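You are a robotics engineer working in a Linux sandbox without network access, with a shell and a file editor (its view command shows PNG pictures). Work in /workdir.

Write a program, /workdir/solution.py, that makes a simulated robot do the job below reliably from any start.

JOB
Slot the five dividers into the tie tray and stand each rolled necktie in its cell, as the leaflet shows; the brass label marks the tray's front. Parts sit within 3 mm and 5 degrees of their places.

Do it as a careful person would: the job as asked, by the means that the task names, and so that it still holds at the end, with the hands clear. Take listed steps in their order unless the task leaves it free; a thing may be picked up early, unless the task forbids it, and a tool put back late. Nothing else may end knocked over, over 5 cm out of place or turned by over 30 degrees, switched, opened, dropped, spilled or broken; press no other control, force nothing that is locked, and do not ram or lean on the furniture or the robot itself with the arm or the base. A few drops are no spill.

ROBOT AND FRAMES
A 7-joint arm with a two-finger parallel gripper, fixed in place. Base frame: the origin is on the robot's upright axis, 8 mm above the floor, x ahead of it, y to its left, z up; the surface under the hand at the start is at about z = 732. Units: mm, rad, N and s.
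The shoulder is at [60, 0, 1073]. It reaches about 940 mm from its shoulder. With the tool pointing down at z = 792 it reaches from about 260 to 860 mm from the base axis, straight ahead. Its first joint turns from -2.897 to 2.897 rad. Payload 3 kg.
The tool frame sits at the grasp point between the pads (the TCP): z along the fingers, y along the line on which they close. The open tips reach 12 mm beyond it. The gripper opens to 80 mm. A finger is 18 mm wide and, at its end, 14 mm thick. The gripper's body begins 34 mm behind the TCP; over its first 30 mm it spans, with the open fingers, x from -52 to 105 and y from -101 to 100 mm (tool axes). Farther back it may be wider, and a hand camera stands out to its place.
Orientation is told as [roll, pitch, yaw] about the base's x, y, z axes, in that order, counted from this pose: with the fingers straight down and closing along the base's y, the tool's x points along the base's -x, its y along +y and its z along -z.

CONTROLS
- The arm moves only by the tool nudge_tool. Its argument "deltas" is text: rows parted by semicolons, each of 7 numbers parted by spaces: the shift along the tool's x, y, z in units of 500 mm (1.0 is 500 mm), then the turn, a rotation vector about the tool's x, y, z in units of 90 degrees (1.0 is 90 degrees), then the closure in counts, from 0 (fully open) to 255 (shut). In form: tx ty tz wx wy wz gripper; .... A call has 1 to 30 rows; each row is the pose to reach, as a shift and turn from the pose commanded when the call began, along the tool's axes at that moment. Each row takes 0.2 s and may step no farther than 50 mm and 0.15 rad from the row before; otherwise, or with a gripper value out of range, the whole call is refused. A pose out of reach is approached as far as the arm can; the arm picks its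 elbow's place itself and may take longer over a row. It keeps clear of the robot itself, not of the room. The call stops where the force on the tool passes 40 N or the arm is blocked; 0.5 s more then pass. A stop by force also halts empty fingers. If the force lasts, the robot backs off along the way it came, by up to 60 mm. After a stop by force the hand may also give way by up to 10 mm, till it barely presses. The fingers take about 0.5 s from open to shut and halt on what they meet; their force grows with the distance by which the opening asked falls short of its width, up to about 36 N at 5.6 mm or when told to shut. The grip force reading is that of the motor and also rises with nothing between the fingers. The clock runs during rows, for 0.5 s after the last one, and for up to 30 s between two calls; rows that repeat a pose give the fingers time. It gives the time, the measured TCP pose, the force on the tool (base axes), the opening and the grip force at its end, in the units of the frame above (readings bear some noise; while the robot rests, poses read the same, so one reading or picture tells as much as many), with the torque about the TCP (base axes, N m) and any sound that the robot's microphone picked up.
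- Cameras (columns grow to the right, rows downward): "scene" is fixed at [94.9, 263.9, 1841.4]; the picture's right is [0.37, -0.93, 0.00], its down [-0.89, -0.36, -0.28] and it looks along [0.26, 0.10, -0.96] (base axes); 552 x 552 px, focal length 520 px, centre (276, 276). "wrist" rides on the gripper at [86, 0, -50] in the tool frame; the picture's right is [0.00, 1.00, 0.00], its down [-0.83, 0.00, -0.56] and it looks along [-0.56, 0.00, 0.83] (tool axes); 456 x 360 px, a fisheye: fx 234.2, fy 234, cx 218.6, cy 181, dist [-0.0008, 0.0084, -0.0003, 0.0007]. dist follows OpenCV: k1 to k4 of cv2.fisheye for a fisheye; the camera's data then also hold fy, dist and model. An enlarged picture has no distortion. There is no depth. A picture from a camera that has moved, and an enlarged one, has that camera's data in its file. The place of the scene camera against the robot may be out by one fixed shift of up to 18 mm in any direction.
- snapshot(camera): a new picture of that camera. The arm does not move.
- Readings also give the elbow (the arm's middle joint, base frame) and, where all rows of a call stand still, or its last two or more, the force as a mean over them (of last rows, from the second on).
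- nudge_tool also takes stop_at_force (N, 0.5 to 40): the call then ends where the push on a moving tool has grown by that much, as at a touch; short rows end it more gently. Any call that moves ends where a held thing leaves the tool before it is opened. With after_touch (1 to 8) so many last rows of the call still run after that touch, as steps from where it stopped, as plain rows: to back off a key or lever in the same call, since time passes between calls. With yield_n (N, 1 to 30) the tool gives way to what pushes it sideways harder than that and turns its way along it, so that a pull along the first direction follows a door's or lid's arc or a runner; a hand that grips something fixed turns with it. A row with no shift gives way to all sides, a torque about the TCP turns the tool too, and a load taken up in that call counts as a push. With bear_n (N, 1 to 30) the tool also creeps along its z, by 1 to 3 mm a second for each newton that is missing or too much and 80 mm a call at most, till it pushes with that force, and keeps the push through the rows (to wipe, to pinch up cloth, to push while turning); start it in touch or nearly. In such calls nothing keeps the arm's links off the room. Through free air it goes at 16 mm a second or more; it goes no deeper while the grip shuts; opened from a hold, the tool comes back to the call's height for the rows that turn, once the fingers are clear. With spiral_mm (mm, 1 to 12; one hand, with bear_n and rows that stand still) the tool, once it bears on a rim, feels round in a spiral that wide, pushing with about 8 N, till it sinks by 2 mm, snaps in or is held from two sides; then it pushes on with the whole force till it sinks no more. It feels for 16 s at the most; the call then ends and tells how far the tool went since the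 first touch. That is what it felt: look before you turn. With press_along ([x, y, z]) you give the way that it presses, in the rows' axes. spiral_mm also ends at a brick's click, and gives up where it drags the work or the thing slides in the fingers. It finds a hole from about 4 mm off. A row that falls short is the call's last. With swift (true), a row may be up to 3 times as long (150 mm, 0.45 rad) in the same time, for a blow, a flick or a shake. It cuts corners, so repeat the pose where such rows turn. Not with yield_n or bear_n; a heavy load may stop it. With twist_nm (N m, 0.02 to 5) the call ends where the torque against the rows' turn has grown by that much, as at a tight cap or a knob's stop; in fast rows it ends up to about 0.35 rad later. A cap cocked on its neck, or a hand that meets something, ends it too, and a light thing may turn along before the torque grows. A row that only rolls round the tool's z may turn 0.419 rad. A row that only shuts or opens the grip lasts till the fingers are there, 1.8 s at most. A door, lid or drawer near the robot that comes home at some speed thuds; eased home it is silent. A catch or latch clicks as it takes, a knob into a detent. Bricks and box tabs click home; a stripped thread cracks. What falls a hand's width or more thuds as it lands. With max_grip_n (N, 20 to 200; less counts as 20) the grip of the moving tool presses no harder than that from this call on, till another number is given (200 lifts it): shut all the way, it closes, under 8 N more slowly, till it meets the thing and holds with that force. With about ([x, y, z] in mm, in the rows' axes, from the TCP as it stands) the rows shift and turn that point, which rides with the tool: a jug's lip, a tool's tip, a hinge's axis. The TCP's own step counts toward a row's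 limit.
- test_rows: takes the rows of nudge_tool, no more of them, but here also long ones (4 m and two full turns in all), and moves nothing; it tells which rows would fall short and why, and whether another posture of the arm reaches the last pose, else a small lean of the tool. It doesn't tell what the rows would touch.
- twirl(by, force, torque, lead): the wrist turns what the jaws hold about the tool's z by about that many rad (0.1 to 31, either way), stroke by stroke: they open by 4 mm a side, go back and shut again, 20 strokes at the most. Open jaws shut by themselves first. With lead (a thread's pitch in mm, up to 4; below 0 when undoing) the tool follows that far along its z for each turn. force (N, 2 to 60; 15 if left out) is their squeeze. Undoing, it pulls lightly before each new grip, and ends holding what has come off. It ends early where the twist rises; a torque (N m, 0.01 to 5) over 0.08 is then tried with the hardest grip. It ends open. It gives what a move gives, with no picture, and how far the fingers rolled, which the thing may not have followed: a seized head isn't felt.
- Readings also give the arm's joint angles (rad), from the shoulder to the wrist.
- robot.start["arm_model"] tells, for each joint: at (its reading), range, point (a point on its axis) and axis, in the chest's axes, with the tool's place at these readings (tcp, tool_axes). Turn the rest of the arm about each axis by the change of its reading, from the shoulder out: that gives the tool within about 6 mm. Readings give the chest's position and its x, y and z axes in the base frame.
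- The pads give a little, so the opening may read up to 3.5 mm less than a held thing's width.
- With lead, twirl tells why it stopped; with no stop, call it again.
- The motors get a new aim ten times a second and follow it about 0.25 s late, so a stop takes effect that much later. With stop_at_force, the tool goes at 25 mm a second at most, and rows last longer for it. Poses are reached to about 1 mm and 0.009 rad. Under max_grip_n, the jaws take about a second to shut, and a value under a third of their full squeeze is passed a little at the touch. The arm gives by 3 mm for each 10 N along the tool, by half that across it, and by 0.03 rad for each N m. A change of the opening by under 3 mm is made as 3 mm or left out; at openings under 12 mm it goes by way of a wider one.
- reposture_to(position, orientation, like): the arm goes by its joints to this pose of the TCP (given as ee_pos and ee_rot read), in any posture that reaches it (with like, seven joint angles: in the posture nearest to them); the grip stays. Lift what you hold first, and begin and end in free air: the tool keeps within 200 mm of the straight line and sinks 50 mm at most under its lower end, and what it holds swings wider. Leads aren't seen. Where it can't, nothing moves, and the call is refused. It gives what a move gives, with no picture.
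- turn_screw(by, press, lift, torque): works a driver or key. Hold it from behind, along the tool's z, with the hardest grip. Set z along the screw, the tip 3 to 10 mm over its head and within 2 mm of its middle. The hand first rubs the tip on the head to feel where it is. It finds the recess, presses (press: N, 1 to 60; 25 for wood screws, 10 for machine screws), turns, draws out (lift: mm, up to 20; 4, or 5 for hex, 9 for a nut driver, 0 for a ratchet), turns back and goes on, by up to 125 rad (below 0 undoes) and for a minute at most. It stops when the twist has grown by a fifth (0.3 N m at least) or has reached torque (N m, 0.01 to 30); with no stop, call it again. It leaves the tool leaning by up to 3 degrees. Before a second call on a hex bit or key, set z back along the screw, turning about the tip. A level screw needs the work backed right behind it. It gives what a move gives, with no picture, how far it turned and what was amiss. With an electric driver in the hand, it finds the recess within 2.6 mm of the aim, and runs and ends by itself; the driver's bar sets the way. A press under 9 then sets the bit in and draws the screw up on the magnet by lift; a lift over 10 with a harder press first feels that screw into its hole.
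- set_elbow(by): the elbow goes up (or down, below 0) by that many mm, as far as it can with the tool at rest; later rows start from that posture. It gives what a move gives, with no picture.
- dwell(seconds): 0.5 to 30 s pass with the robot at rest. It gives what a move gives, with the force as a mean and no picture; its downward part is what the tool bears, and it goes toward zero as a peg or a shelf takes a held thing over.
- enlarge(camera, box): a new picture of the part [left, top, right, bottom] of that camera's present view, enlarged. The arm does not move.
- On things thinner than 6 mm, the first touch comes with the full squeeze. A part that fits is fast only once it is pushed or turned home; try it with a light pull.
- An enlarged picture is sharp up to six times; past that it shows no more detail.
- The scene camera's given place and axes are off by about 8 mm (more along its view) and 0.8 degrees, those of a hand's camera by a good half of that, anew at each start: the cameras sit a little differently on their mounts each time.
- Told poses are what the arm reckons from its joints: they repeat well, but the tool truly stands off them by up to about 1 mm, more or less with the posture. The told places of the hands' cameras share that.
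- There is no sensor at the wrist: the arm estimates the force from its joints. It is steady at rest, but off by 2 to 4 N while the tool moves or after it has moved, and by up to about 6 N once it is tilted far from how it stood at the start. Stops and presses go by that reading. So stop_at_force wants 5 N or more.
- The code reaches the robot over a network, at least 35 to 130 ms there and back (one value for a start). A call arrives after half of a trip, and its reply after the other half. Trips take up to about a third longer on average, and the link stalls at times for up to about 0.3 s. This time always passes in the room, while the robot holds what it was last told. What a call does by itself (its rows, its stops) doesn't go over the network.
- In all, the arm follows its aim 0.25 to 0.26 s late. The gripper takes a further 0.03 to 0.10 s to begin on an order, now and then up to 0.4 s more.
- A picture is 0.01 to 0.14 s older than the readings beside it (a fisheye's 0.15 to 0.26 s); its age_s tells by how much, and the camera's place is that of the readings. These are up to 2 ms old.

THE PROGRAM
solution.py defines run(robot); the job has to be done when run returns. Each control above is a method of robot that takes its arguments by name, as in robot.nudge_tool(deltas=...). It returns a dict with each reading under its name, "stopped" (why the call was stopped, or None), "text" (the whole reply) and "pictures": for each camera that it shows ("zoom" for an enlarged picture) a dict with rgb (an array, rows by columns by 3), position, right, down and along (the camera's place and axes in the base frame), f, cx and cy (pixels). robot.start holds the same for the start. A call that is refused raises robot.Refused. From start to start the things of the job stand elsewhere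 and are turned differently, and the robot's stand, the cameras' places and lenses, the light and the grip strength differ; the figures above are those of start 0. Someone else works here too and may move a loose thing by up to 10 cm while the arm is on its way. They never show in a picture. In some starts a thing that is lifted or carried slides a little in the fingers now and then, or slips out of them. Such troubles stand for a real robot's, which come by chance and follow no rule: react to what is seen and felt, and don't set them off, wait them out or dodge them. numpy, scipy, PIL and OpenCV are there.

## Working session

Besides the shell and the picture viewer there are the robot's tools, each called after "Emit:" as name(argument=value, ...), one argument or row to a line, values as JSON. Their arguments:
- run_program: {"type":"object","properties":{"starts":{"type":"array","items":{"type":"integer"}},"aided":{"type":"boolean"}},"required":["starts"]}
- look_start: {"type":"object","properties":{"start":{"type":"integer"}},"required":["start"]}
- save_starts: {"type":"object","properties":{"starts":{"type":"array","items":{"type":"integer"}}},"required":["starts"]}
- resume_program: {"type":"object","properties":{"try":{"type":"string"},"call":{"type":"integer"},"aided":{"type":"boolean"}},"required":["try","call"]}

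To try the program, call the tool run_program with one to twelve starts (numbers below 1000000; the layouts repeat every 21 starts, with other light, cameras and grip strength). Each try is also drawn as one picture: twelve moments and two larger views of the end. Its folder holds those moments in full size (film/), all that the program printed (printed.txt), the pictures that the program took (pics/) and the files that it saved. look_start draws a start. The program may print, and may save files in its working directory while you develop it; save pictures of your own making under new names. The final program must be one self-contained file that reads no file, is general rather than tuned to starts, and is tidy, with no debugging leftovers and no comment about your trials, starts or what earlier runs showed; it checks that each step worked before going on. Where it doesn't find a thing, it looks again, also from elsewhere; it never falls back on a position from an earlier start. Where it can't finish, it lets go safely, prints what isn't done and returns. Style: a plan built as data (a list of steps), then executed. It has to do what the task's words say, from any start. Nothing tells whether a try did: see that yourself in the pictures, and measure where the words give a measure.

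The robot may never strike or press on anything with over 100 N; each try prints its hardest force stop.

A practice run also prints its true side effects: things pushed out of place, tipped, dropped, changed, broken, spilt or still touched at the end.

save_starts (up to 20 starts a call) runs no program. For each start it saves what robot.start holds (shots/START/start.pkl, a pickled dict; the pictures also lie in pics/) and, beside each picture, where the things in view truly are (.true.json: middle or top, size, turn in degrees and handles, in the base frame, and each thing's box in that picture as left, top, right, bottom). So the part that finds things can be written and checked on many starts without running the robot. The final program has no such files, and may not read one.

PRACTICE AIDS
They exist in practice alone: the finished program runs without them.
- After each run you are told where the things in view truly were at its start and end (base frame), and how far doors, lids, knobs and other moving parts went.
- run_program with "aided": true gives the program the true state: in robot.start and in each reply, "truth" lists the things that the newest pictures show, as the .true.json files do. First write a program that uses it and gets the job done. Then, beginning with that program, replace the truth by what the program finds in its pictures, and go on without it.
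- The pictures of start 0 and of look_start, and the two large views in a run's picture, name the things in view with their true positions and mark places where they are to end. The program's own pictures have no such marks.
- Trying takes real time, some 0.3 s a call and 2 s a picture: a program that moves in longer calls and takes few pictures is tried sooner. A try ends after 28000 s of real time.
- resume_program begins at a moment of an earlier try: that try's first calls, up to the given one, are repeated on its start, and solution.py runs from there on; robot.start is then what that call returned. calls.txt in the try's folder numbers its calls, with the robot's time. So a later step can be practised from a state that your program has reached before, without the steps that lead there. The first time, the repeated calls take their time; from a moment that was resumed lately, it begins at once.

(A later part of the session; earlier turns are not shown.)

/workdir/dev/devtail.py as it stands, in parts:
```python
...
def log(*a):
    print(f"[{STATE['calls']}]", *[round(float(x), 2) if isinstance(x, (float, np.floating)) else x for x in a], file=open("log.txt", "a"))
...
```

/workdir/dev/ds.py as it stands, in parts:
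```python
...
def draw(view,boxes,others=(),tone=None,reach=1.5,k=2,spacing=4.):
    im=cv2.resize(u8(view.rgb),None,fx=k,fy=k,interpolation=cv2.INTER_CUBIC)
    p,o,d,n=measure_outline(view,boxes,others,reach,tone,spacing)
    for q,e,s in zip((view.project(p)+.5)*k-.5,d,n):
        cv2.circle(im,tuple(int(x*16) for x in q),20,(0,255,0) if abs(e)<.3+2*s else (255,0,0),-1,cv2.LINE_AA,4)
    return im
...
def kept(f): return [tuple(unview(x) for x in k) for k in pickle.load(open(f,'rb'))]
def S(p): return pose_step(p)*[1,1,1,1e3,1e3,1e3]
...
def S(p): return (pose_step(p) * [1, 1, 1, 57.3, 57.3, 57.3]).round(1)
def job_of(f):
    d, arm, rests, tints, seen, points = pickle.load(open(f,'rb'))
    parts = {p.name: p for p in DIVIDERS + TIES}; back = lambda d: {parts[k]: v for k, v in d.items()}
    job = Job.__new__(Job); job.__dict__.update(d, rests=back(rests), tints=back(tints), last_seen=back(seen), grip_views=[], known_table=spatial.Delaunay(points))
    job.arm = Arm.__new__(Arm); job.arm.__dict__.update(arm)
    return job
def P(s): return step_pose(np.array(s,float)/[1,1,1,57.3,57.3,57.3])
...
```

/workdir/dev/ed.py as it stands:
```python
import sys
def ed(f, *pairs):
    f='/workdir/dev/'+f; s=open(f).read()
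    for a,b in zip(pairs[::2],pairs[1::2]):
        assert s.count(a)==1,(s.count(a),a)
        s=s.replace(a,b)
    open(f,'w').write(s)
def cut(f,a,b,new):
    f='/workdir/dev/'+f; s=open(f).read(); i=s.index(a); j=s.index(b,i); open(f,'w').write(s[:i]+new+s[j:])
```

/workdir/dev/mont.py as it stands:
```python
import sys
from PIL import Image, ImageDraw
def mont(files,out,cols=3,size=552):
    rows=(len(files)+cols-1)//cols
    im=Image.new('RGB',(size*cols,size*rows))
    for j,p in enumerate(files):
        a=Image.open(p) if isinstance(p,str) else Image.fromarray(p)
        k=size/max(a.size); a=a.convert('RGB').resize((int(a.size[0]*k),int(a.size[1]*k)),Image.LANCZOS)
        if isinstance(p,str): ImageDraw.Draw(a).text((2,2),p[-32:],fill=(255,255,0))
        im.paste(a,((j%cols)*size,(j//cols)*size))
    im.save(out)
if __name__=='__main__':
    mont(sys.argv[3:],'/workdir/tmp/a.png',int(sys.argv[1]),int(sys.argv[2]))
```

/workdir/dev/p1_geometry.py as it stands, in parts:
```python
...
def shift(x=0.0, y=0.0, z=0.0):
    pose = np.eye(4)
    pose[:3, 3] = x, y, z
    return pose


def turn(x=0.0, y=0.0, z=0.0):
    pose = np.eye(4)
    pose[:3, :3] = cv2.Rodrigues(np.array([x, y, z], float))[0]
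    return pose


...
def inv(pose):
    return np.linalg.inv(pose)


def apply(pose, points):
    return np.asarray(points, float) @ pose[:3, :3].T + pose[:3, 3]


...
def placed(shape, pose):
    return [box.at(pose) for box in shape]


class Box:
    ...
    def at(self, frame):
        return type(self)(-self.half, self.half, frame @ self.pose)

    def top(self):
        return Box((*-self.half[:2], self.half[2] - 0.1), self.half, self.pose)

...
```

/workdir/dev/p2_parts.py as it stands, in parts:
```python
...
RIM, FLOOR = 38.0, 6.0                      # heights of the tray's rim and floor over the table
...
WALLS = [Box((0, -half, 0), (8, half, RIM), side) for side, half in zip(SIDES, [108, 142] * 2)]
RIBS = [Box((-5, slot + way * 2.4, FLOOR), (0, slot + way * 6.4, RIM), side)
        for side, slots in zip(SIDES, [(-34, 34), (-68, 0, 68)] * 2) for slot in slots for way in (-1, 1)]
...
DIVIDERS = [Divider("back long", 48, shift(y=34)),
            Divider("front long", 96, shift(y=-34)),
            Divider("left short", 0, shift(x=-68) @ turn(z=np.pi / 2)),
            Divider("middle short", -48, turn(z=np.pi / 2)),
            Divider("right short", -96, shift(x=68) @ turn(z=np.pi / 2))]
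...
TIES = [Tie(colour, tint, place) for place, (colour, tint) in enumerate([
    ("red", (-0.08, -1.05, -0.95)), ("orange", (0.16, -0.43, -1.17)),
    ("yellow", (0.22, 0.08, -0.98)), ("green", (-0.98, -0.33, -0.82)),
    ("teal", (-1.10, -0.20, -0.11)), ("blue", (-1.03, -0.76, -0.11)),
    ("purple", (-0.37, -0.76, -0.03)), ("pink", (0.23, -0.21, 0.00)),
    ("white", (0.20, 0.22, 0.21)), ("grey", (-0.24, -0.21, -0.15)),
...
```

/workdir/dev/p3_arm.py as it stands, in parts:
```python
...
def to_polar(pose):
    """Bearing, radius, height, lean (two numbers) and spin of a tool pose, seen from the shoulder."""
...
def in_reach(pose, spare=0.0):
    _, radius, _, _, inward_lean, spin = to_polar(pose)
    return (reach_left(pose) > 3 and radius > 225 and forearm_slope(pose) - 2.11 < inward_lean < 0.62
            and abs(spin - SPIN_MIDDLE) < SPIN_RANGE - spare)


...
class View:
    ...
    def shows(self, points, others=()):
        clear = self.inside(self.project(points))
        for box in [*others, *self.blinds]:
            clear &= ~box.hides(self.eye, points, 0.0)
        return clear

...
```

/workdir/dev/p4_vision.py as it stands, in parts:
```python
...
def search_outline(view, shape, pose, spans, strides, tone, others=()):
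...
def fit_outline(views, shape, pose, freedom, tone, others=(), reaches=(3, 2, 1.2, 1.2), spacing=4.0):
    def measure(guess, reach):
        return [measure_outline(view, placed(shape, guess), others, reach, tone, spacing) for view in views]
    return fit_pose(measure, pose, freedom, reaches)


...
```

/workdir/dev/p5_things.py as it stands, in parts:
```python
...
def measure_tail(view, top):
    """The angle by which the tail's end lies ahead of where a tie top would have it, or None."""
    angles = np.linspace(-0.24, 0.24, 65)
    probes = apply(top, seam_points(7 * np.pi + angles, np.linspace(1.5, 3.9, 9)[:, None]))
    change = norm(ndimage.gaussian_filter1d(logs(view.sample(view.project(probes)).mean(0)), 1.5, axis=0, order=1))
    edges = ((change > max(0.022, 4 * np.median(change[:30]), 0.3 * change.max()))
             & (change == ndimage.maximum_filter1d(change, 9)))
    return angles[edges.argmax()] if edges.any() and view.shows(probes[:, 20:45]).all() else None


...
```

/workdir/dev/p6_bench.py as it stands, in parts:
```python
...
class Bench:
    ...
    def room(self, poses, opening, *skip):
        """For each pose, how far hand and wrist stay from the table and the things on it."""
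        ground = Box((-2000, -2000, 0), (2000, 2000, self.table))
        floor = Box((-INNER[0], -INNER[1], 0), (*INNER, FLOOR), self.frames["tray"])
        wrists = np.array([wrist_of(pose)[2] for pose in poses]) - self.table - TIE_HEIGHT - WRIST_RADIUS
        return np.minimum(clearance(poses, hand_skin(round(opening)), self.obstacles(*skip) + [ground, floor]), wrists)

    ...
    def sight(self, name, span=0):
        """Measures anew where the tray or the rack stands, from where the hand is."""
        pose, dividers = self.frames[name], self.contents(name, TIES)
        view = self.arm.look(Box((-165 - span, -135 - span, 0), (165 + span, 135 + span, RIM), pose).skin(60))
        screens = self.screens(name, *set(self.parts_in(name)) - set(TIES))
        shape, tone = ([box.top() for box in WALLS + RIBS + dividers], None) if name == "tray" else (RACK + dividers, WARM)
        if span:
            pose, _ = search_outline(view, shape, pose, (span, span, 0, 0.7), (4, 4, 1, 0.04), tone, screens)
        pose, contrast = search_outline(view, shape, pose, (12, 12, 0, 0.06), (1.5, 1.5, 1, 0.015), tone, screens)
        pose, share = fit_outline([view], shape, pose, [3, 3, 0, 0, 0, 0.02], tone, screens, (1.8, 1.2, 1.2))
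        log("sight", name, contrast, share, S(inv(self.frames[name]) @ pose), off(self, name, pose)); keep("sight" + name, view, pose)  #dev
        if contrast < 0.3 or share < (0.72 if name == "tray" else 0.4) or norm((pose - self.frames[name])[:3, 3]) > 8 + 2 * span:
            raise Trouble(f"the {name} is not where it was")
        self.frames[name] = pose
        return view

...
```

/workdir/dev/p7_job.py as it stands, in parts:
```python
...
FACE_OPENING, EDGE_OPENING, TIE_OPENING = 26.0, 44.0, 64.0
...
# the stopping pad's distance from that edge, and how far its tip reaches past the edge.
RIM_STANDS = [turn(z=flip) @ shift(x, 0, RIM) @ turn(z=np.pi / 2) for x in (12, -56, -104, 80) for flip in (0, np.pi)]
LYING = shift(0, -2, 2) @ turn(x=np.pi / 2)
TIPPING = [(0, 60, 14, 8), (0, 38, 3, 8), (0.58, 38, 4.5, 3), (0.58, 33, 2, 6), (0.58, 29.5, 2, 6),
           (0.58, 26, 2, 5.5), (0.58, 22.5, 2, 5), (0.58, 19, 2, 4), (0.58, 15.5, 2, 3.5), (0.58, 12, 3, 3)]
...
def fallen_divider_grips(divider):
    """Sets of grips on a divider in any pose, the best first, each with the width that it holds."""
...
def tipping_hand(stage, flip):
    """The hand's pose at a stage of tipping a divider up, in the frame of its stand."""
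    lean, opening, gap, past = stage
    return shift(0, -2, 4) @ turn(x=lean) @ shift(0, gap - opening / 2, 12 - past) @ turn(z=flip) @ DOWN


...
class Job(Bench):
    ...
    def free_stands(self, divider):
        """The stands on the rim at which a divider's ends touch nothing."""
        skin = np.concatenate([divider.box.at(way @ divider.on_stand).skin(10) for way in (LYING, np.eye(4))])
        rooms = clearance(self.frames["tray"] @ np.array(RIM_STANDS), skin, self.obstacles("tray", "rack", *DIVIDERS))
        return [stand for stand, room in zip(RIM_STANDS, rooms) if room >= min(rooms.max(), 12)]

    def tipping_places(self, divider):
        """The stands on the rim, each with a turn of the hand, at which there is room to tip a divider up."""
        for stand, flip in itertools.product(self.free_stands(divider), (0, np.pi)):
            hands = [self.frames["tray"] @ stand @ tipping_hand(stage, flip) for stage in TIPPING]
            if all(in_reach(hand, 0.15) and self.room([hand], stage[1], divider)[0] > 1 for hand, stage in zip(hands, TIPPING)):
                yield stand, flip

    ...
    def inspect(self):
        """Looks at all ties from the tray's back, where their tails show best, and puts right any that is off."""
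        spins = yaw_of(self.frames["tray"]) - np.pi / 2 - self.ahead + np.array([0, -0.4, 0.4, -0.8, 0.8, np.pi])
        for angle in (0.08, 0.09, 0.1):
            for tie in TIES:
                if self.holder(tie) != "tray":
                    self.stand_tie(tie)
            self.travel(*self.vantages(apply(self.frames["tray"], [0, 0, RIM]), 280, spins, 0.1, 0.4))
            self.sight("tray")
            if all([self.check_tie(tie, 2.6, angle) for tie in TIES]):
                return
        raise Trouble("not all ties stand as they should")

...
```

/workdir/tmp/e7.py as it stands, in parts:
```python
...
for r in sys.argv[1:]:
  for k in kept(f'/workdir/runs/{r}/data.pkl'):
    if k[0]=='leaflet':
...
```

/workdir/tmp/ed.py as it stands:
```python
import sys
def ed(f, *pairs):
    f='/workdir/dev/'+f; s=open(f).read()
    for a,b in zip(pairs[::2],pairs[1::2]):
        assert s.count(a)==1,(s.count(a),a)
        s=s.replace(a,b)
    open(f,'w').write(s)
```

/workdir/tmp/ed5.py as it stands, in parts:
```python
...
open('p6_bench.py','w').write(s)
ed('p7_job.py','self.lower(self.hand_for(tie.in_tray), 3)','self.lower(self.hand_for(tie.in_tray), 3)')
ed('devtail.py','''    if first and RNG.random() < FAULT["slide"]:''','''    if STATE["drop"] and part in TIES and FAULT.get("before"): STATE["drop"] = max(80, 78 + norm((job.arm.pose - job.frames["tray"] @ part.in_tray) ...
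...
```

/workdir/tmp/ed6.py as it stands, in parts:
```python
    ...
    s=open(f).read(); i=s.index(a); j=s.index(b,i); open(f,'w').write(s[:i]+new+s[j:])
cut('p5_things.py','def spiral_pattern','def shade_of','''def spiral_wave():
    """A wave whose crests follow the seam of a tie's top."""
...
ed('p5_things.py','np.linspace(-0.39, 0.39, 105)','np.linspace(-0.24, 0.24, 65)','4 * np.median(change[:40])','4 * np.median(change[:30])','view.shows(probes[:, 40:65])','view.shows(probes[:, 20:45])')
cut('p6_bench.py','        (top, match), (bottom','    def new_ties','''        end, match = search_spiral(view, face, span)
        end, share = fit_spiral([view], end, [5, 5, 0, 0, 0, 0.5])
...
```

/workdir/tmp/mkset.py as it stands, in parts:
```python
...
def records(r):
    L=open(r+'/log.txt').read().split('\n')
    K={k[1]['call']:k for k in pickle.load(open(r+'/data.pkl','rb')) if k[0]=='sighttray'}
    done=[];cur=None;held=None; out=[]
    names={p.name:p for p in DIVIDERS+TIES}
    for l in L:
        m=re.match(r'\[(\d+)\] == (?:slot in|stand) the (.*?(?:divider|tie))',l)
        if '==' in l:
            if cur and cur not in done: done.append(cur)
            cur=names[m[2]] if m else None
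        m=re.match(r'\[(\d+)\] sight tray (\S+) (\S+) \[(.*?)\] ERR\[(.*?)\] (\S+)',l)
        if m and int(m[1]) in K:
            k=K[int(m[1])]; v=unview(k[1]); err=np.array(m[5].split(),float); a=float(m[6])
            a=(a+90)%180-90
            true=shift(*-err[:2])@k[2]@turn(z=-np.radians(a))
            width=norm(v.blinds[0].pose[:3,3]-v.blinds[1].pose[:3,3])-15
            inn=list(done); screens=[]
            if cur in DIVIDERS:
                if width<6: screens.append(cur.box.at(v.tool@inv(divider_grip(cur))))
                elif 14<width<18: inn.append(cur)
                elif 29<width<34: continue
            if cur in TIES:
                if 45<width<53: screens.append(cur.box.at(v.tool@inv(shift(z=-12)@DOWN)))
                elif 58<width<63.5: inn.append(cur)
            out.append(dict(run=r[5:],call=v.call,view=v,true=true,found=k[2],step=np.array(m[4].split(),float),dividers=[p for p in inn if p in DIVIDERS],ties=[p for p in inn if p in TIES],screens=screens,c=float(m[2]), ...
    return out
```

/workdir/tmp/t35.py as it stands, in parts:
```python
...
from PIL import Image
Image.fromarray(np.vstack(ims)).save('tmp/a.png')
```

Emit:
run_program(
  starts=[224,18,230,237,11,19],
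  aided=true,
)

```text
start 224: the program ran to its end; ended at 684 s after 532 calls; force stops 0; side effects: none; picture: runs/028_start224/film.png
truly, at the start (base frame, mm): tie tray middle [521.0, 351.0, 758.0], turned -50.0 degrees; long divider middle [324.0, 654.0, 761.0], turned -40.0 degrees; long divider middle [354.0, 691.0, 761.0], turned -40.0 degrees; short divider middle [231.0, 544.0, 761.0], turned -40.0 degrees; short divider middle [262.0, 581.0, 761.0], turned -40.0 degrees; short divider middle [293.0, 618.0, 761.0], turned -40.0 degrees; rolled necktie middle [786.0, 223.0, 769.0], turned -176.0 degrees; rolled necktie middle [771.0, 1.0, 769.0], turned -91.0 degrees; rolled necktie middle [636.0, 184.0, 769.0], turned -156.0 degrees; rolled necktie middle [453.0, 182.0, 769.0], turned 146.0 degrees; rolled necktie middle [636.0, 59.0, 769.0], turned 139.0 degrees; rolled necktie middle [883.0, 97.0, 769.0], turned 31.0 degrees; rolled necktie middle [581.0, 124.0, 769.0], turned 162.0 degrees; rolled necktie middle [945.0, 229.0, 769.0], turned 51.0 degrees; rolled necktie middle [663.0, -26.0, 769.0], turned -127.0 degrees; rolled necktie middle [683.0, 439.0, 769.0], turned -53.0 degrees
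truly, at the end (base frame, mm): tie tray middle [519.0, 348.0, 758.0], turned -50.0 degrees; long divider middle [545.0, 370.0, 761.0], turned -50.0 degrees; long divider middle [493.0, 326.0, 761.0], turned -50.0 degrees; short divider middle [341.0, 518.0, 756.0], turned -62.0 degrees; short divider middle [519.0, 348.0, 761.0], turned 40.0 degrees; short divider middle [475.0, 400.0, 761.0], turned -140.0 degrees; rolled necktie middle [786.0, 223.0, 769.0], turned -176.0 degrees; rolled necktie middle [771.0, 1.0, 769.0], turned -91.0 degrees; rolled necktie middle [636.0, 184.0, 769.0], turned -156.0 degrees; rolled necktie middle [453.0, 182.0, 769.0], turned 146.0 degrees; rolled necktie middle [636.0, 59.0, 769.0], turned 139.0 degrees; rolled necktie middle [883.0, 97.0, 769.0], turned 31.0 degrees; rolled necktie middle [581.0, 124.0, 769.0], turned 162.0 degrees; rolled necktie middle [945.0, 229.0, 769.0], turned 51.0 degrees; rolled necktie middle [663.0, -26.0, 769.0], turned -127.0 degrees; rolled necktie middle [683.0, 439.0, 769.0], turned -53.0 degrees
slot in the middle short divider: the middle short divider has slipped out of the fingers
slot in the right short divider: the right short divider has slipped out of the fingers
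slot in the right short divider: the hand has no room to take the fallen right short divider
slot in the right short divider: the hand has no room to take the fallen right short divider
slot in the right short divider: the hand has no room to take the fallen right short divider
Not done: slot in the right short divider; stand the red tie in its cell; stand the orange tie in its cell; stand the yellow tie in its cell; stand the green tie in its cell; stand the teal tie in its cell; stand the blue tie in its cell; stand the purple tie in its cell; stand the pink tie in its cell; stand the white tie in its cell; stand the grey tie in its cell; stand the brown tie in its cell; check the filled tray; take the hand away

start 18: the program ran to its end; ended at 1212 s after 959 calls; force stops 0; side effects: none; picture: runs/028_start18/film.png
truly, at the start (base frame, mm): tie tray middle [468.0, 470.0, 751.0], turned -52.0 degrees; long divider middle [313.0, 768.0, 754.0], turned -32.0 degrees; long divider middle [339.0, 808.0, 754.0], turned -32.0 degrees; short divider middle [236.0, 646.0, 754.0], turned -32.0 degrees; short divider middle [262.0, 687.0, 754.0], turned -32.0 degrees; short divider middle [287.0, 727.0, 754.0], turned -32.0 degrees; rolled necktie middle [690.0, 238.0, 762.0], turned -49.0 degrees; rolled necktie middle [696.0, 8.0, 762.0], turned 61.0 degrees; rolled necktie middle [853.0, 336.0, 762.0], turned -17.0 degrees; rolled necktie middle [521.0, 149.0, 762.0], turned -118.0 degrees; rolled necktie middle [631.0, 160.0, 762.0], turned -29.0 degrees; rolled necktie middle [894.0, 241.0, 762.0], turned 138.0 degrees; rolled necktie middle [593.0, 78.0, 762.0], turned 99.0 degrees; rolled necktie middle [640.0, 522.0, 762.0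], turned -74.0 degrees; rolled necktie middle [362.0, 278.0, 762.0], turned -86.0 degrees; rolled necktie middle [620.0, 313.0, 762.0], turned -143.0 degrees
truly, at the end (base frame, mm): tie tray middle [424.0, 432.0, 751.0], turned -52.0 degrees; long divider middle [452.0, 453.0, 754.0], turned 128.0 degrees; long divider middle [398.0, 412.0, 754.0], turned -52.0 degrees; short divider middle [467.0, 379.0, 754.0], turned 37.0 degrees; short divider middle [425.0, 433.0, 754.0], turned -142.0 degrees; short divider middle [384.0, 487.0, 754.0], turned -143.0 degrees; rolled necktie middle [417.0, 556.0, 768.0], turned -51.0 degrees; rolled necktie middle [459.0, 499.0, 768.0], turned -53.0 degrees; rolled necktie middle [500.0, 447.0, 768.0], turned -51.0 degrees; rolled necktie middle [541.0, 394.0, 768.0], turned -50.0 degrees; rolled necktie middle [364.0, 514.0, 768.0], turned -51.0 degrees; rolled necktie middle [404.0, 460.0, 768.0], turned -54.0 degrees; rolled necktie middle [445.0, 405.0, 768.0], turned -54.0 degrees; rolled necktie middle [488.0, 353.0, 768.0], turned -58.0 degrees; rolled necktie middle [309.0, 473.0, 768.0], turned -52.0 degrees; rolled necktie middle [350.0, 418.0, 768.0], turned -50.0 degrees
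slot in the back long divider: the back long divider has slipped out of the fingers
slot in the back long divider: the back long divider has slipped out of the fingers
slot in the middle short divider: the middle short divider has slid in the fingers
stand the orange tie in its cell: the orange tie has slipped out of the fingers
stand the yellow tie in its cell: the yellow tie has slipped out of the fingers
stand the yellow tie in its cell: the yellow tie has slipped out of the fingers
Done.

start 230: the program ran to its end; ended at 1090 s after 872 calls; force stops 0; side effects: none; picture: runs/028_start230/film.png
truly, at the start (base frame, mm): tie tray middle [429.0, 459.0, 762.0], turned -148.0 degrees; long divider middle [302.0, 788.0, 765.0], turned -29.0 degrees; long divider middle [326.0, 830.0, 765.0], turned -29.0 degrees; short divider middle [233.0, 662.0, 765.0], turned -29.0 degrees; short divider middle [256.0, 704.0, 765.0], turned -29.0 degrees; short divider middle [279.0, 746.0, 765.0], turned -29.0 degrees; rolled necktie middle [657.0, 262.0, 773.0], turned 39.0 degrees; rolled necktie middle [646.0, -11.0, 773.0], turned 175.0 degrees; rolled necktie middle [832.0, 438.0, 773.0], turned -7.0 degrees; rolled necktie middle [469.0, 214.0, 773.0], turned 153.0 degrees; rolled necktie middle [594.0, 193.0, 773.0], turned -19.0 degrees; rolled necktie middle [609.0, 94.0, 773.0], turned 98.0 degrees; rolled necktie middle [543.0, 284.0, 773.0], turned -20.0 degrees; rolled necktie middle [712.0, 52.0, 773.0], turned 69.0 degrees; rolled necktie middle [517.0, 136.0, 773.0], turned -27.0 degrees; rolled necktie middle [802.0, 117.0, 773.0], turned -38.0 degrees
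truly, at the end (base frame, mm): tie tray middle [426.0, 450.0, 762.0], turned -149.0 degrees; long divider middle [444.0, 420.0, 765.0], turned -149.0 degrees; long divider middle [409.0, 478.0, 765.0], turned -149.0 degrees; short divider middle [368.0, 414.0, 765.0], turned -59.0 degrees; short divider middle [426.0, 449.0, 765.0], turned -59.0 degrees; short divider middle [485.0, 484.0, 765.0], turned -59.0 degrees; rolled necktie middle [548.0, 444.0, 779.0], turned -151.0 degrees; rolled necktie middle [491.0, 409.0, 779.0], turned -149.0 degrees; rolled necktie middle [433.0, 373.0, 779.0], turned -149.0 degrees; rolled necktie middle [375.0, 338.0, 779.0], turned -149.0 degrees; rolled necktie middle [513.0, 502.0, 779.0], turned -151.0 degrees; rolled necktie middle [455.0, 468.0, 779.0], turned -150.0 degrees; rolled necktie middle [399.0, 431.0, 779.0], turned -148.0 degrees; rolled necktie middle [339.0, 398.0, 779.0], turned -151.0 degrees; rolled necktie middle [479.0, 560.0, 779.0], turned -150.0 degrees; rolled necktie middle [421.0, 525.0, 779.0], turned -147.0 degrees
slot in the back long divider: the back long divider has slipped out of the fingers
stand the red tie in its cell: the red tie is not between the fingers
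stand the orange tie in its cell: the orange tie has slipped out of the fingers
stand the teal tie in its cell: the teal tie has slipped out of the fingers
Done.

start 237: the program ran to its end; ended at 1048 s after 834 calls; force stops 1, the hardest at 40 N; side effects: none; picture: runs/028_start237/film.png
truly, at the start (base frame, mm): tie tray middle [424.0, 373.0, 752.0], turned -52.0 degrees; long divider middle [212.0, 601.0, 755.0], turned -57.0 degrees; long divider middle [252.0, 627.0, 755.0], turned -57.0 degrees; short divider middle [91.0, 522.0, 755.0], turned -57.0 degrees; short divider middle [132.0, 548.0, 755.0], turned -57.0 degrees; short divider middle [172.0, 574.0, 755.0], turned -57.0 degrees; rolled necktie middle [764.0, 218.0, 763.0], turned -169.0 degrees; rolled necktie middle [316.0, 160.0, 763.0], turned 95.0 degrees; rolled necktie middle [667.0, 126.0, 763.0], turned -79.0 degrees; rolled necktie middle [408.0, 97.0, 763.0], turned 132.0 degrees; rolled necktie middle [545.0, -62.0, 763.0], turned -54.0 degrees; rolled necktie middle [737.0, 48.0, 763.0], turned 56.0 degrees; rolled necktie middle [486.0, 141.0, 763.0], turned -71.0 degrees; rolled necktie middle [634.0, 293.0, 763.0], turned 45.0 degrees; rolled necktie middle [535.0, 49.0, 763.0], turned 124.0 degrees; rolled necktie middle [586.0, 228.0, 763.0], turned 174.0 degrees
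truly, at the end (base frame, mm): tie tray middle [418.0, 365.0, 752.0], turned -52.0 degrees; long divider middle [446.0, 387.0, 755.0], turned -52.0 degrees; long divider middle [392.0, 345.0, 755.0], turned -52.0 degrees; short divider middle [461.0, 312.0, 755.0], turned -142.0 degrees; short divider middle [419.0, 365.0, 755.0], turned -142.0 degrees; short divider middle [377.0, 419.0, 755.0], turned -142.0 degrees; rolled necktie middle [410.0, 490.0, 769.0], turned -49.0 degrees; rolled necktie middle [452.0, 434.0, 769.0], turned -52.0 degrees; rolled necktie middle [494.0, 381.0, 769.0], turned -49.0 degrees; rolled necktie middle [535.0, 327.0, 769.0], turned -53.0 degrees; rolled necktie middle [357.0, 446.0, 769.0], turned -51.0 degrees; rolled necktie middle [398.0, 392.0, 769.0], turned -50.0 degrees; rolled necktie middle [440.0, 338.0, 769.0], turned -57.0 degrees; rolled necktie middle [482.0, 284.0, 769.0], turned -51.0 degrees; rolled necktie middle [302.0, 404.0, 769.0], turned -53.0 degrees; rolled necktie middle [344.0, 351.0, 769.0], turned -51.0 degrees
slot in the middle short divider: the middle short divider has slipped out of the fingers
stand the orange tie in its cell: the orange tie has slipped out of the fingers
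stand the yellow tie in its cell: the yellow tie has slipped out of the fingers
Done.

start 11: the program ran to its end; ended at 1481 s after 1207 calls; force stops 0; side effects: none; picture: runs/028_start11/film.png
truly, at the start (base frame, mm): tie tray middle [359.0, 604.0, 753.0], turned 53.0 degrees; long divider middle [144.0, 770.0, 756.0], turned -28.0 degrees; long divider middle [167.0, 812.0, 756.0], turned -28.0 degrees; short divider middle [76.0, 643.0, 756.0], turned -28.0 degrees; short divider middle [98.0, 685.0, 756.0], turned -28.0 degrees; short divider middle [121.0, 728.0, 756.0], turned -28.0 degrees; rolled necktie middle [579.0, 205.0, 764.0], turned -135.0 degrees; rolled necktie middle [370.0, 355.0, 764.0], turned -61.0 degrees; rolled necktie middle [687.0, 502.0, 764.0], turned 10.0 degrees; rolled necktie middle [702.0, 134.0, 764.0], turned 133.0 degrees; rolled necktie middle [622.0, 381.0, 764.0], turned 138.0 degrees; rolled necktie middle [758.0, 415.0, 764.0], turned 80.0 degrees; rolled necktie middle [513.0, 315.0, 764.0], turned 48.0 degrees; rolled necktie middle [501.0, 428.0, 764.0], turned -173.0 degrees; rolled necktie middle [282.0, 390.0, 764.0], turned -26.0 degrees; rolled necktie middle [207.0, 481.0, 764.0], turned 138.0 degrees
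truly, at the end (base frame, mm): tie tray middle [360.0, 593.0, 753.0], turned 53.0 degrees; long divider middle [332.0, 614.0, 756.0], turned -127.0 degrees; long divider middle [387.0, 573.0, 756.0], turned -127.0 degrees; short divider middle [401.0, 649.0, 756.0], turned -37.0 degrees; short divider middle [360.0, 594.0, 756.0], turned 143.0 degrees; short divider middle [318.0, 539.0, 756.0], turned -37.0 degrees; rolled necktie middle [244.0, 554.0, 770.0], turned 53.0 degrees; rolled necktie middle [285.0, 608.0, 770.0], turned 54.0 degrees; rolled necktie middle [326.0, 662.0, 770.0], turned 51.0 degrees; rolled necktie middle [366.0, 716.0, 770.0], turned 52.0 degrees; rolled necktie middle [300.0, 512.0, 770.0], turned 51.0 degrees; rolled necktie middle [340.0, 567.0, 770.0], turned 51.0 degrees; rolled necktie middle [380.0, 621.0, 770.0], turned 52.0 degrees; rolled necktie middle [422.0, 676.0, 770.0], turned 52.0 degrees; rolled necktie middle [353.0, 472.0, 770.0], turned 53.0 degrees; rolled necktie middle [393.0, 526.0, 770.0], turned 53.0 degrees
slot in the back long divider: the back long divider has slipped out of the fingers
slot in the front long divider: the front long divider has slipped out of the fingers
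slot in the middle short divider: the middle short divider has slipped out of the fingers
slot in the right short divider: the right short divider has slid in the fingers
check the filled tray: the tray is not where it was
Done.

start 19: the program ran to its end; ended at 1084 s after 869 calls; force stops 0; side effects: none; picture: runs/028_start19/film.png
truly, at the start (base frame, mm): tie tray middle [420.0, 404.0, 762.0], turned -44.0 degrees; long divider middle [226.0, 688.0, 765.0], turned -35.0 degrees; long divider middle [254.0, 727.0, 765.0], turned -35.0 degrees; short divider middle [144.0, 570.0, 765.0], turned -35.0 degrees; short divider middle [171.0, 609.0, 765.0], turned -35.0 degrees; short divider middle [199.0, 649.0, 765.0], turned -35.0 degrees; rolled necktie middle [667.0, 377.0, 773.0], turned 40.0 degrees; rolled necktie middle [608.0, 36.0, 773.0], turned 6.0 degrees; rolled necktie middle [776.0, 337.0, 773.0], turned 166.0 degrees; rolled necktie middle [452.0, 103.0, 773.0], turned 44.0 degrees; rolled necktie middle [693.0, -99.0, 773.0], turned -23.0 degrees; rolled necktie middle [834.0, 175.0, 773.0], turned -136.0 degrees; rolled necktie middle [661.0, 166.0, 773.0], turned -44.0 degrees; rolled necktie middle [575.0, 183.0, 773.0], turned 46.0 degrees; rolled necktie middle [489.0, 201.0, 773.0], turned -37.0 degrees; rolled necktie middle [742.0, 225.0, 773.0], turned 140.0 degrees
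truly, at the end (base frame, mm): tie tray middle [416.0, 396.0, 762.0], turned -44.0 degrees; long divider middle [441.0, 422.0, 765.0], turned -44.0 degrees; long divider middle [393.0, 373.0, 765.0], turned -44.0 degrees; short divider middle [466.0, 350.0, 765.0], turned -134.0 degrees; short divider middle [417.0, 398.0, 765.0], turned -134.0 degrees; short divider middle [368.0, 445.0, 765.0], turned -134.0 degrees; rolled necktie middle [392.0, 517.0, 779.0], turned -47.0 degrees; rolled necktie middle [441.0, 469.0, 779.0], turned -47.0 degrees; rolled necktie middle [489.0, 423.0, 779.0], turned -43.0 degrees; rolled necktie middle [539.0, 374.0, 779.0], turned -44.0 degrees; rolled necktie middle [344.0, 469.0, 779.0], turned -43.0 degrees; rolled necktie middle [392.0, 421.0, 779.0], turned -43.0 degrees; rolled necktie middle [442.0, 374.0, 779.0], turned -44.0 degrees; rolled necktie middle [490.0, 326.0, 779.0], turned -43.0 degrees; rolled necktie middle [296.0, 420.0, 779.0], turned -43.0 degrees; rolled necktie middle [344.0, 373.0, 779.0], turned -45.0 degrees
slot in the front long divider: the front long divider has slipped out of the fingers
slot in the middle short divider: the middle short divider has slipped out of the fingers
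slot in the right short divider: the right short divider has slid in the fingers
stand the green tie in its cell: the green tie has slipped out of the fingers
Done.
```

```bash
cd /workdir; cat > tmp/yaw.py <<'E'
import re,glob,sys,numpy as np
R={}
for f in sorted(glob.glob(sys.argv[1]+'/log.txt')):
    L=open(f).read().split('\n'); ins=False
    for a,b in zip(L,L[1:]):
        if '==' in a: ins='check the filled' in a
        m=re.search(r'  tie (\S+) (\S+) (\S+) ERR\[(.*)\] (\S+) tilt (\d+)',a)
        if m and 'SEAT' in b:
            R.setdefault((ins,b.endswith('True'),m[3]=='None'),[]).append([*map(float,m[4].split()),float(m[5])])
for k,v in sorted(R.items()):
    v=np.array(v); print('inspect,sure,notail',k,len(v),'yaw mean %.2f sd %.2f min %.1f max %.1f'%(v[:,3].mean(),v[:,3].std(),v[:,3].min(),v[:,3].max()))
E
python3 tmp/yaw.py 'runs/02[68]_*'; awk '/stand the pink/{f=1} /stand the white/{f=0} f' runs/028_start18/log.txt | grep -E "tie |SEAT|INJ|slid" | sed -E 's/ +/ /g'; awk '/stand the purple/{f=1} /stand the pink/{f=0} f' runs/028_start237/log.txt | grep -E "tie |SEAT|INJ|slid"| sed -E 's/ +/ /g'; for s in 18 237; do awk '/check the filled/{f=1} f' runs/028_start$s/log.txt | grep -E "SEAT" | sed -E 's/ +/ /g' | sed -n 7,8p; done; grep "sight tray" runs/028_start18/log.txt | sed -E 's/\[ +/[/g; s/ +/ /g' | awk '{x=substr($6,2)+0; y=$7+0; if (x*x+y*y>25) print}' | cut -c1-100
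```

```text
inspect,sure,notail (False, False, False) 62 yaw mean -0.10 sd 2.70 min -2.4 max 9.6
inspect,sure,notail (False, True, False) 19 yaw mean 1.13 sd 0.70 min -0.4 max 2.2
inspect,sure,notail (True, False, False) 2 yaw mean -0.55 sd 0.45 min -1.0 max -0.1
inspect,sure,notail (True, True, False) 110 yaw mean 1.10 sd 0.75 min -0.7 max 2.7
[813] == stand the pink tie in its cell
[816] tie 0.77 1.0 None ERR[ 0.1 -1. 0.4] 5.8 tilt 0
[822] held pink tie 50.0 ERR[ 0.1 -1. 0.4] 5.7 tilt 0
[827] slid? 0.89
[833] tie 0.79 1.0 -0.09 ERR[-0.3 -1.1 0.4] -1.3 tilt 0
[833] SEAT [-0. 0.2 -0. 0. -0. -6.9] False
[709] == stand the purple tie in its cell
[712] tie 0.81 1.0 None ERR[-0.7 -0.4 -0.3] 5.7 tilt 0
[720] held purple tie 49.2 ERR[-0.7 0.6 -0.3] 4.6 tilt 0
[725] slid? 0.92
[731] tie 0.81 0.98 -0.1 ERR[-0.5 0.8 -0.3] -1.1 tilt 0
[731] SEAT [ 0.1 -0.4 -0. 0. 0. -6.1] False
[953] SEAT [-0.5 -0.7 0. 0. 0. -0.6] True
[954] SEAT [-0.7 1.3 0. 0. 0. -4.4] True
[828] SEAT [ 0.2 0. 0. 0. 0. -3.7] True
[829] SEAT [ 0.3 -0.6 0. 0. -0. 2.3] True
[90] sight tray 0.83 0.94 [-1. -56.7 0. 0. -0. -1.6] ERR[0.7 -0. 0.4] -0.1 tilt 0
```

View /workdir/runs/028_start224/film.png

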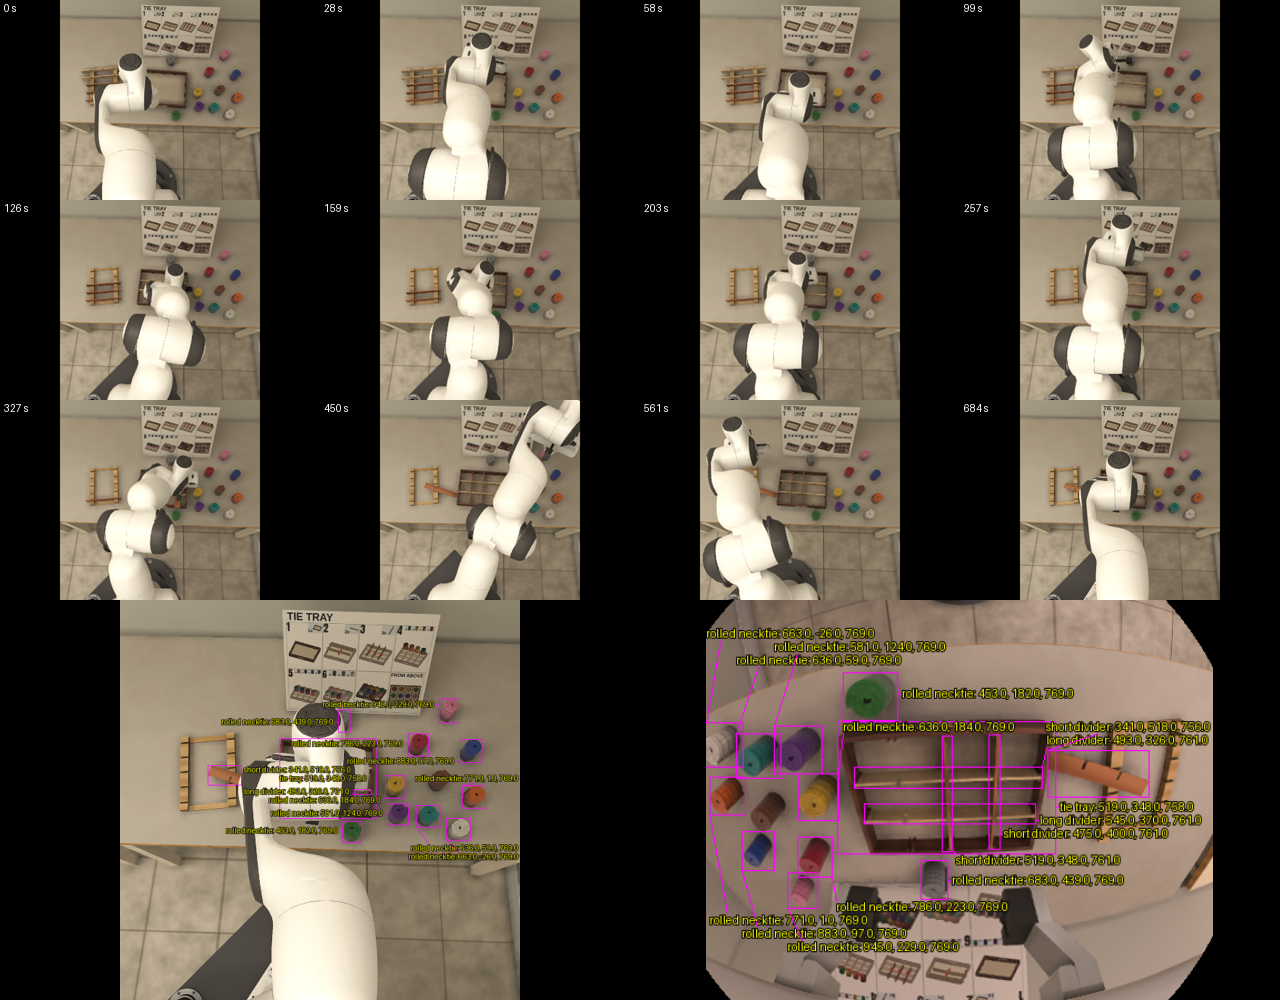

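```bash
cd /workdir; grep -E "stray |TROUBLE|fallen grip" runs/028_start224/log.txt | sed -E 's/ +/ /g' | cut -c1-140; ls runs/028_start224/state*; cat > tmp/t36.py <<'E'
exec(open('/workdir/dev/ds.py').read())
import re
f=sorted(glob.glob('runs/028_start224/state*.pkl'),key=lambda f:int(re.findall(r'state(\d+)',f)[0]))[-1]
job=job_of(f); d=DIVIDERS[-1]
l=[l for l in open('runs/028_start224/log.txt') if 'stray right' in l][-1]
pose=P(re.search(r'divider \[(.*?)\]',l)[1].split()); job.rests[d]=('loose',pose)
print(len(job.free_stands(d)),[(S(s)[[0,1,5]],f) for s,f in job.tipping_places(d)])
pose = pose @ turn(z=np.pi * (pose[2, 1] < 0))
flat = [shift(z=6) @ job.frames["tray"] @ stand @ LYING @ d.on_stand for stand, _ in job.tipping_places(d)]
for w,grips in list(fallen_divider_grips(d))[:10]:
    o=FACE_OPENING if w==4 else EDGE_OPENING
    ok=[g for g in grips if (pose@g)[2,2]<-.3 and in_reach(pose@g,.03)]
    print(w,len(ok),job.room([pose@g for g in ok],o,d).round()[:22] if ok else '',[sum(in_reach(p@g,.03) for g in ok) for p in flat], [job.room([p@g for g in ok],o,d).max().round(1) for p in flat] if ok else '')
E
python3 tmp/t36.py
```

```text
[168] TROUBLE the middle short divider has slipped out of the fingers
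[234] stray middle short divider [500.4 385.5 782.7 -43.7 109.7 -95.8] ERR[-0.7 -0. 1.5] 0.3 tilt 90
[234] fallen grip 32 [ -87.5 7. 16. 0. 127.3 -127.3] [7.35]
[334] TROUBLE the right short divider has slipped out of the fingers
[398] stray right short divider [326.3 510.4 758. -80.5 56. -39.9] ERR[-0.7 0.1 0.6] -0.1 tilt 93
[398] TROUBLE the hand has no room to take the fallen right short divider
[464] stray right short divider [326.2 510.4 757.7 63.9 91.8 92. ] ERR[-0.8 0. 0.4] -0.1 tilt 93
[464] TROUBLE the hand has no room to take the fallen right short divider
[529] stray right short divider [326.1 510.3 757.8 63.8 91.7 92. ] ERR[-0.9 -0. 0.5] -0.1 tilt 93
[529] TROUBLE the hand has no room to take the fallen right short divider
runs/028_start224/state171.pkl
runs/028_start224/state337.pkl
runs/028_start224/state399.pkl
runs/028_start224/state465.pkl
8 []
4 0  [] 
4 0  [] 
32 11 [-5. -2. -1. -2. -0. -2. -2. -3. -3. -0. 16.] [] []
32 11 [-4. -2. -1. -1.  0.  0. -0. -1. -1.  2. 16.] [] []
32 11 [-4. -2.  0. -0.  2.  2.  2.  0.  1.  4. 16.] [] []
4 0  [] 
4 0  [] 
32 22 [-17. -11. -15.  -9. -12.  -6.  -9.  -4.  -7.  -2.  -4.  -4.  -2.  -9.  -8.  -9.  -9.   0.   0.   4.   8.  14.] [] []
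32 22 [-15. -10. -13.  -7. -10.  -5.  -8.  -2.  -5.  -2.  -3.  -4.  -0.  -9.  -9.  -8.  -8.   2.  -0.   6.  10.  15.] [] []
32 22 [-14.  -8. -11.  -5.  -9.  -3.  -6.  -1.  -4.  -2.  -1.  -4.   0.  -9.  -9.  -7.  -8.   4.   1.   7.  11.  17.] [] []
```

```bash
cd /workdir; cat >> tmp/t36.py <<'E'
for stand, flip in itertools.product(RIM_STANDS, (0, np.pi)):
    hands = [job.frames["tray"] @ stand @ tipping_hand(stage, flip) for stage in TIPPING]
    print(S(stand)[[0,5]],round(flip),''.join(str(int(in_reach(h,.15))) for h in hands),to_polar(hands[3])[[1,3,4,5]],np.array([job.room([h],s[1],d)[0] for h,s in zip(hands,TIPPING)]).round())
E
python3 tmp/t36.py | tail -16
```

```text
[12. 90.] 0 1111111111 [578.22   0.58   0.06   0.1 ] [-2. -1. -1. -1. -2. -4. -3. -2. -1.  1.]
[12. 90.] 3 0000000000 [578.22   0.58   0.06   3.24] [-2. -1. -1. -1. -2. -4. -3. -2. -1.  1.]
[-12. -90.] 0 1111111111 [575.49  -0.58   0.     3.14] [-2. -1. -1. -2. -2. -4. -3. -2. -1.  1.]
[-12. -90.] 3 1111111111 [575.49  -0.58   0.    -0.  ] [-2. -1. -1. -2. -2. -4. -3. -2. -1.  1.]
[-56.  90.] 0 1111111111 [575.61   0.58  -0.01  -0.02] [-2. -1. -1. -2.  1. -2.  1.  3.  6.  6.]
[-56.  90.] 3 1111111111 [575.61   0.58  -0.01   3.12] [-2. -1. -1. -2.  1. -2.  1.  3.  6.  6.]
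[ 56. -90.] 0 0000000000 [579.18  -0.58  -0.07   3.25] [ 0.  2. -1. -2.  1. -2. -1. -2. -1.  1.]
[ 56. -90.] 3 1111111111 [579.18  -0.58  -0.07   0.11] [ 0.  2. -1. -2.  1. -2. -1. -2. -1.  1.]
[-104.   90.] 0 1111111111 [578.59   0.58  -0.06  -0.1 ] [ 3. -1. -1. -2. -2. -2. -2. -1. -0.  2.]
[-104.   90.] 3 1111111111 [578.59   0.58  -0.06   3.04] [ 3. -1. -1. -2. -2. -2. -2. -1. -0.  2.]
[104. -90.] 0 0000000000 [586.54  -0.57  -0.11   3.34] [ 3. 14.  4.  2.  1. -0. -2. -1. -0.  2.]
[104. -90.] 3 1111111111 [586.54  -0.57  -0.11   0.19] [ 3. 14.  4.  2.  1. -0. -2. -1. -0.  2.]
[80. 90.] 0 1111111111 [588.73   0.57   0.12   0.21] [ -4.   2. -15. -16. -18. -19. -19. -20. -21. -21.]
[80. 90.] 3 0000000000 [588.73   0.57   0.12   3.35] [ -4.   2. -15. -16. -18. -19. -19. -20. -21. -21.]
[-80. -90.] 0 1111111111 [579.81  -0.58   0.07   3.02] [-4. -1. -2. -2. -3. -2.  1.  3.  6.  7.]
[-80. -90.] 3 1111111111 [579.81  -0.58   0.07  -0.12] [-4. -1. -2. -2. -3. -2.  1.  3.  6.  7.]
```

```bash
cd /workdir; cat > tmp/t37.py <<'E'
exec(open('/workdir/tmp/t36.py').read().split('print(len(job.free')[0])
del job.rests[d]
for t in TIES: job.rests.pop(t,None)
job.frames['rack']=shift(-3000)
for n in (4,3,2,0):
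    for dv in DIVIDERS[n:]: job.rests.pop(dv,None)
    for flip in (0,np.pi):
        out=[]
        for x in range(-124,125,4):
            stand=turn(z=flip) @ shift(x, 0, RIM) @ turn(z=np.pi / 2)
            r=min(job.room([job.frames["tray"] @ stand @ tipping_hand(s, 0)],s[1])[0] for s in TIPPING)
            if r>0: out.append(f'{x}:{r:.0f}')
        print(n,round(flip),*out)
E
python3 tmp/t37.py
```

```text
4 0 -72:1 64:1
4 3 -84:0 -76:2 64:1
3 0 -72:2 -64:0 -48:0 -36:3 -32:6 -28:6 -24:6 -20:6 -16:6 -12:6 -8:3 64:1
3 3 -104:3 -100:6 -96:6 -92:6 -88:6 -84:6 -80:6 -76:3 -16:0 -8:2 64:1
2 0 -104:3 -100:6 -96:6 -92:6 -88:6 -84:6 -80:6 -76:6 -72:6 -68:6 -64:6 -60:6 -56:6 -52:6 -48:6 -44:6 -40:6 -36:6 -32:6 -28:6 -24:6 -20:6 -16:6 -12:6 -8:3 64:1
2 3 -104:3 -100:6 -96:6 -92:6 -88:6 -84:6 -80:6 -76:6 -72:6 -68:6 -64:6 -60:6 -56:6 -52:6 -48:6 -44:6 -40:6 -36:6 -32:6 -28:6 -24:6 -20:6 -16:6 -12:6 -8:3 64:1
0 0 -104:3 -100:6 -96:6 -92:6 -88:6 -84:6 -80:6 -76:6 -72:6 -68:6 -64:6 -60:6 -56:6 -52:6 -48:6 -44:6 -40:6 -36:6 -32:6 -28:6 -24:6 -20:6 -16:6 -12:6 -8:3 64:1
0 3 -104:3 -100:6 -96:6 -92:6 -88:6 -84:6 -80:6 -76:6 -72:6 -68:6 -64:6 -60:6 -56:6 -52:6 -48:6 -44:6 -40:6 -36:6 -32:6 -28:6 -24:6 -20:6 -16:6 -12:6 -8:3 64:1
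```

```bash
cd /workdir; sed -i 's/range(-124,125,4)/range(-80,-68,1)/; s/(4,3,2,0)/(4,)/; s/{r:.0f}/{r:.1f}/' tmp/t37.py; python3 tmp/t37.py; for s in 230 237 11; do grep -B4 -E "not between|tray is not|force" runs/028_start$s/log.txt | grep -v -E "TINT|style" | sed -E 's/ +/ /g' | cut -c1-170 | grep -B4 -E "not between|tray is not|passed|40" | tail -8; echo; done
```

```text
4 0 -73:0.9 -72:0.8
4 3 -79:0.4 -78:0.6 -77:1.6 -76:2.2 -75:2.4 -74:1.4 -73:0.4
[394] tie 0.81 1.0 0.01 ERR[-1. 1.2 0.4] 1.8 tilt 0
[399] TROUBLE the red tie is not between the fingers

[385] slid? 0.98
[387] !! nudge_tool [409.6, 488.5, 786.3] [1.2, 1.8, 0.9] stopped in row 5: the force on the tool changed by as much as was aske 
--
[672] INJECT slide [-2.6 0. -3.6 0. -3.3 0. ]
[679] sight tray 0.95 0.96 [ 0.1 -0.3 -0. 0. -0. -0. ] ERR[ 0.1 0.1 -0.3] -0.1 tilt 0
[680] slid? -0.0
[682] park 0.0 [ 1.23 385.28 781.2 0. 0. -0.7 ] 30.0
[685] !! nudge_tool [188.7, 363.4, 786.5] [1.9, 0.8, -2.4] stopped in row 13: the force on the tool passed its limit at 40 N (the 

[1057] held red tie 49.9 ERR[ 0.1 -0.6 -0.5] -0.3 tilt 0
[1061] sight tray 0.83 0.99 [-0. -0.7 0. -0. -0. 0.1] ERR[ 0.9 -0.6 -0.5] -0.1 tilt 0
[1062] slid? 0.98
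[1067] sight tray 0.89 0.75 [ 8.3 -0.1 0. 0. 0. 0.3] ERR[ 6. 6. -0.5] 0.3 tilt 0
[1067] TROUBLE the tray is not where it was
```

```bash
cd /workdir; python3 - <<'E'
import sys; sys.path.insert(0,'dev')
from ed import ed,cut
ed('p7_job.py','for x in (12, -56, -104, 80)','for x in (12, -24, -56, -75.5, -96)',
'for angle in (0.08, 0.09, 0.1):','for angle in (0.058, 0.07, 0.08):')
ed('p6_bench.py','''        pose, contrast = search_outline(view, shape, pose, (12, 12, 0, 0.06), (1.5, 1.5, 1, 0.015), tone, screens)
        pose, share = fit_outline([view], shape, pose, [3, 3, 0, 0, 0, 0.02], tone, screens, (1.8, 1.2, 1.2))
''','''        nudged, contrast = search_outline(view, shape, pose, (12, 12, 0, 0.06), (1.5, 1.5, 1, 0.015), tone, screens)
        pose, share = max((fit_outline([view], shape, guess, [3, 3, 0, 0, 0, 0.02], tone, screens, (1.8, 1.2, 1.2))
                           for guess in (pose, nudged)), key=lambda fit: fit[1])
''')
ed('p5_things.py','''    return angles[edges.argmax()] if edges.any() and view.shows(probes[:, 20:45]).all() else None''',
'''    rounding = 0.019 * np.sign(apply(inv(top), view.eye)[1])
    return angles[edges.argmax()] - rounding if edges.any() and view.shows(probes[:, 20:45]).all() else None''')
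E
cat > tmp/t38.py <<'E'
exec(open('/workdir/dev/ds.py').read())
ims=[]
for r,call,n in (('028_start11',1067,11),('026_start4',901,11),('026_start2',633,10)):
    K=[k for k in kept(f'runs/{r}/data.pkl') if k[0]=='sighttray']
    i=[k[1].call for k in K].index(call); view,old=K[i][1],K[i-1][2]
    shape=[b.top() for b in WALLS+RIBS+[d.box.at(d.in_tray) for d in DIVIDERS]]; scr=[t.box.at(old@t.in_tray) for t in TIES[:n]]
    for g in (old,K[i][2]):
        p,s=fit_outline([view], shape, g, [3, 3, 0, 0, 0, 0.02], None, scr, (1.8, 1.2, 1.2)); print(r,S(inv(old)@p),s)
    ims.append(cv2.resize(draw(view,placed(shape,old),scr),(600,600)))
from PIL import Image
Image.fromarray(np.hstack(ims)).save('tmp/a.png')
E
python3 tmp/t38.py; awk '{n=substr($1,2)+0; if(n>=394&&n<=470) print}' runs/028_start230/log.txt | grep "TINT red"; grep "TINT red" runs/028_start230/log.txt | head -1; grep -E "^39[4-9] " runs/028_start230/calls.txt
```

```text
028_start11 [-0.2  0.3 -0.   0.   0.   0.1] 0.9666666666666667
028_start11 [ 7.9  0.6  0.   0.  -0.  -0.1] 0.7763157894736842
026_start4 [ 0.2  0.2 -0.   0.  -0.   0.1] 0.6578947368421053
026_start4 [ 8.4  8.3  0.  -0.   0.   0. ] 0.7272727272727273
026_start2 [ 0.1 -0.  -0.  -0.  -0.  -0. ] 0.9365853658536586
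026_start2 [ 0.1 -2.5  0.  -0.  -0.   0. ] 0.6172839506172839
[425] TINT red tie [ 0.05 -0.81 -0.73] 0.06 ERR[ 0.1 -0.1  0.4] 1.1 tilt 0
[51] TINT red tie [-0.04 -1.09 -0.99] 0.0 ERR[-0.9  0.9  0.4] 1.0 tilt 0
394 494.8 s enlarge
395 494.9 s enlarge
396 496.5 s nudge_tool
397 499.1 s nudge_tool
398 500.4 s nudge_tool
399 502.0 s nudge_tool
```

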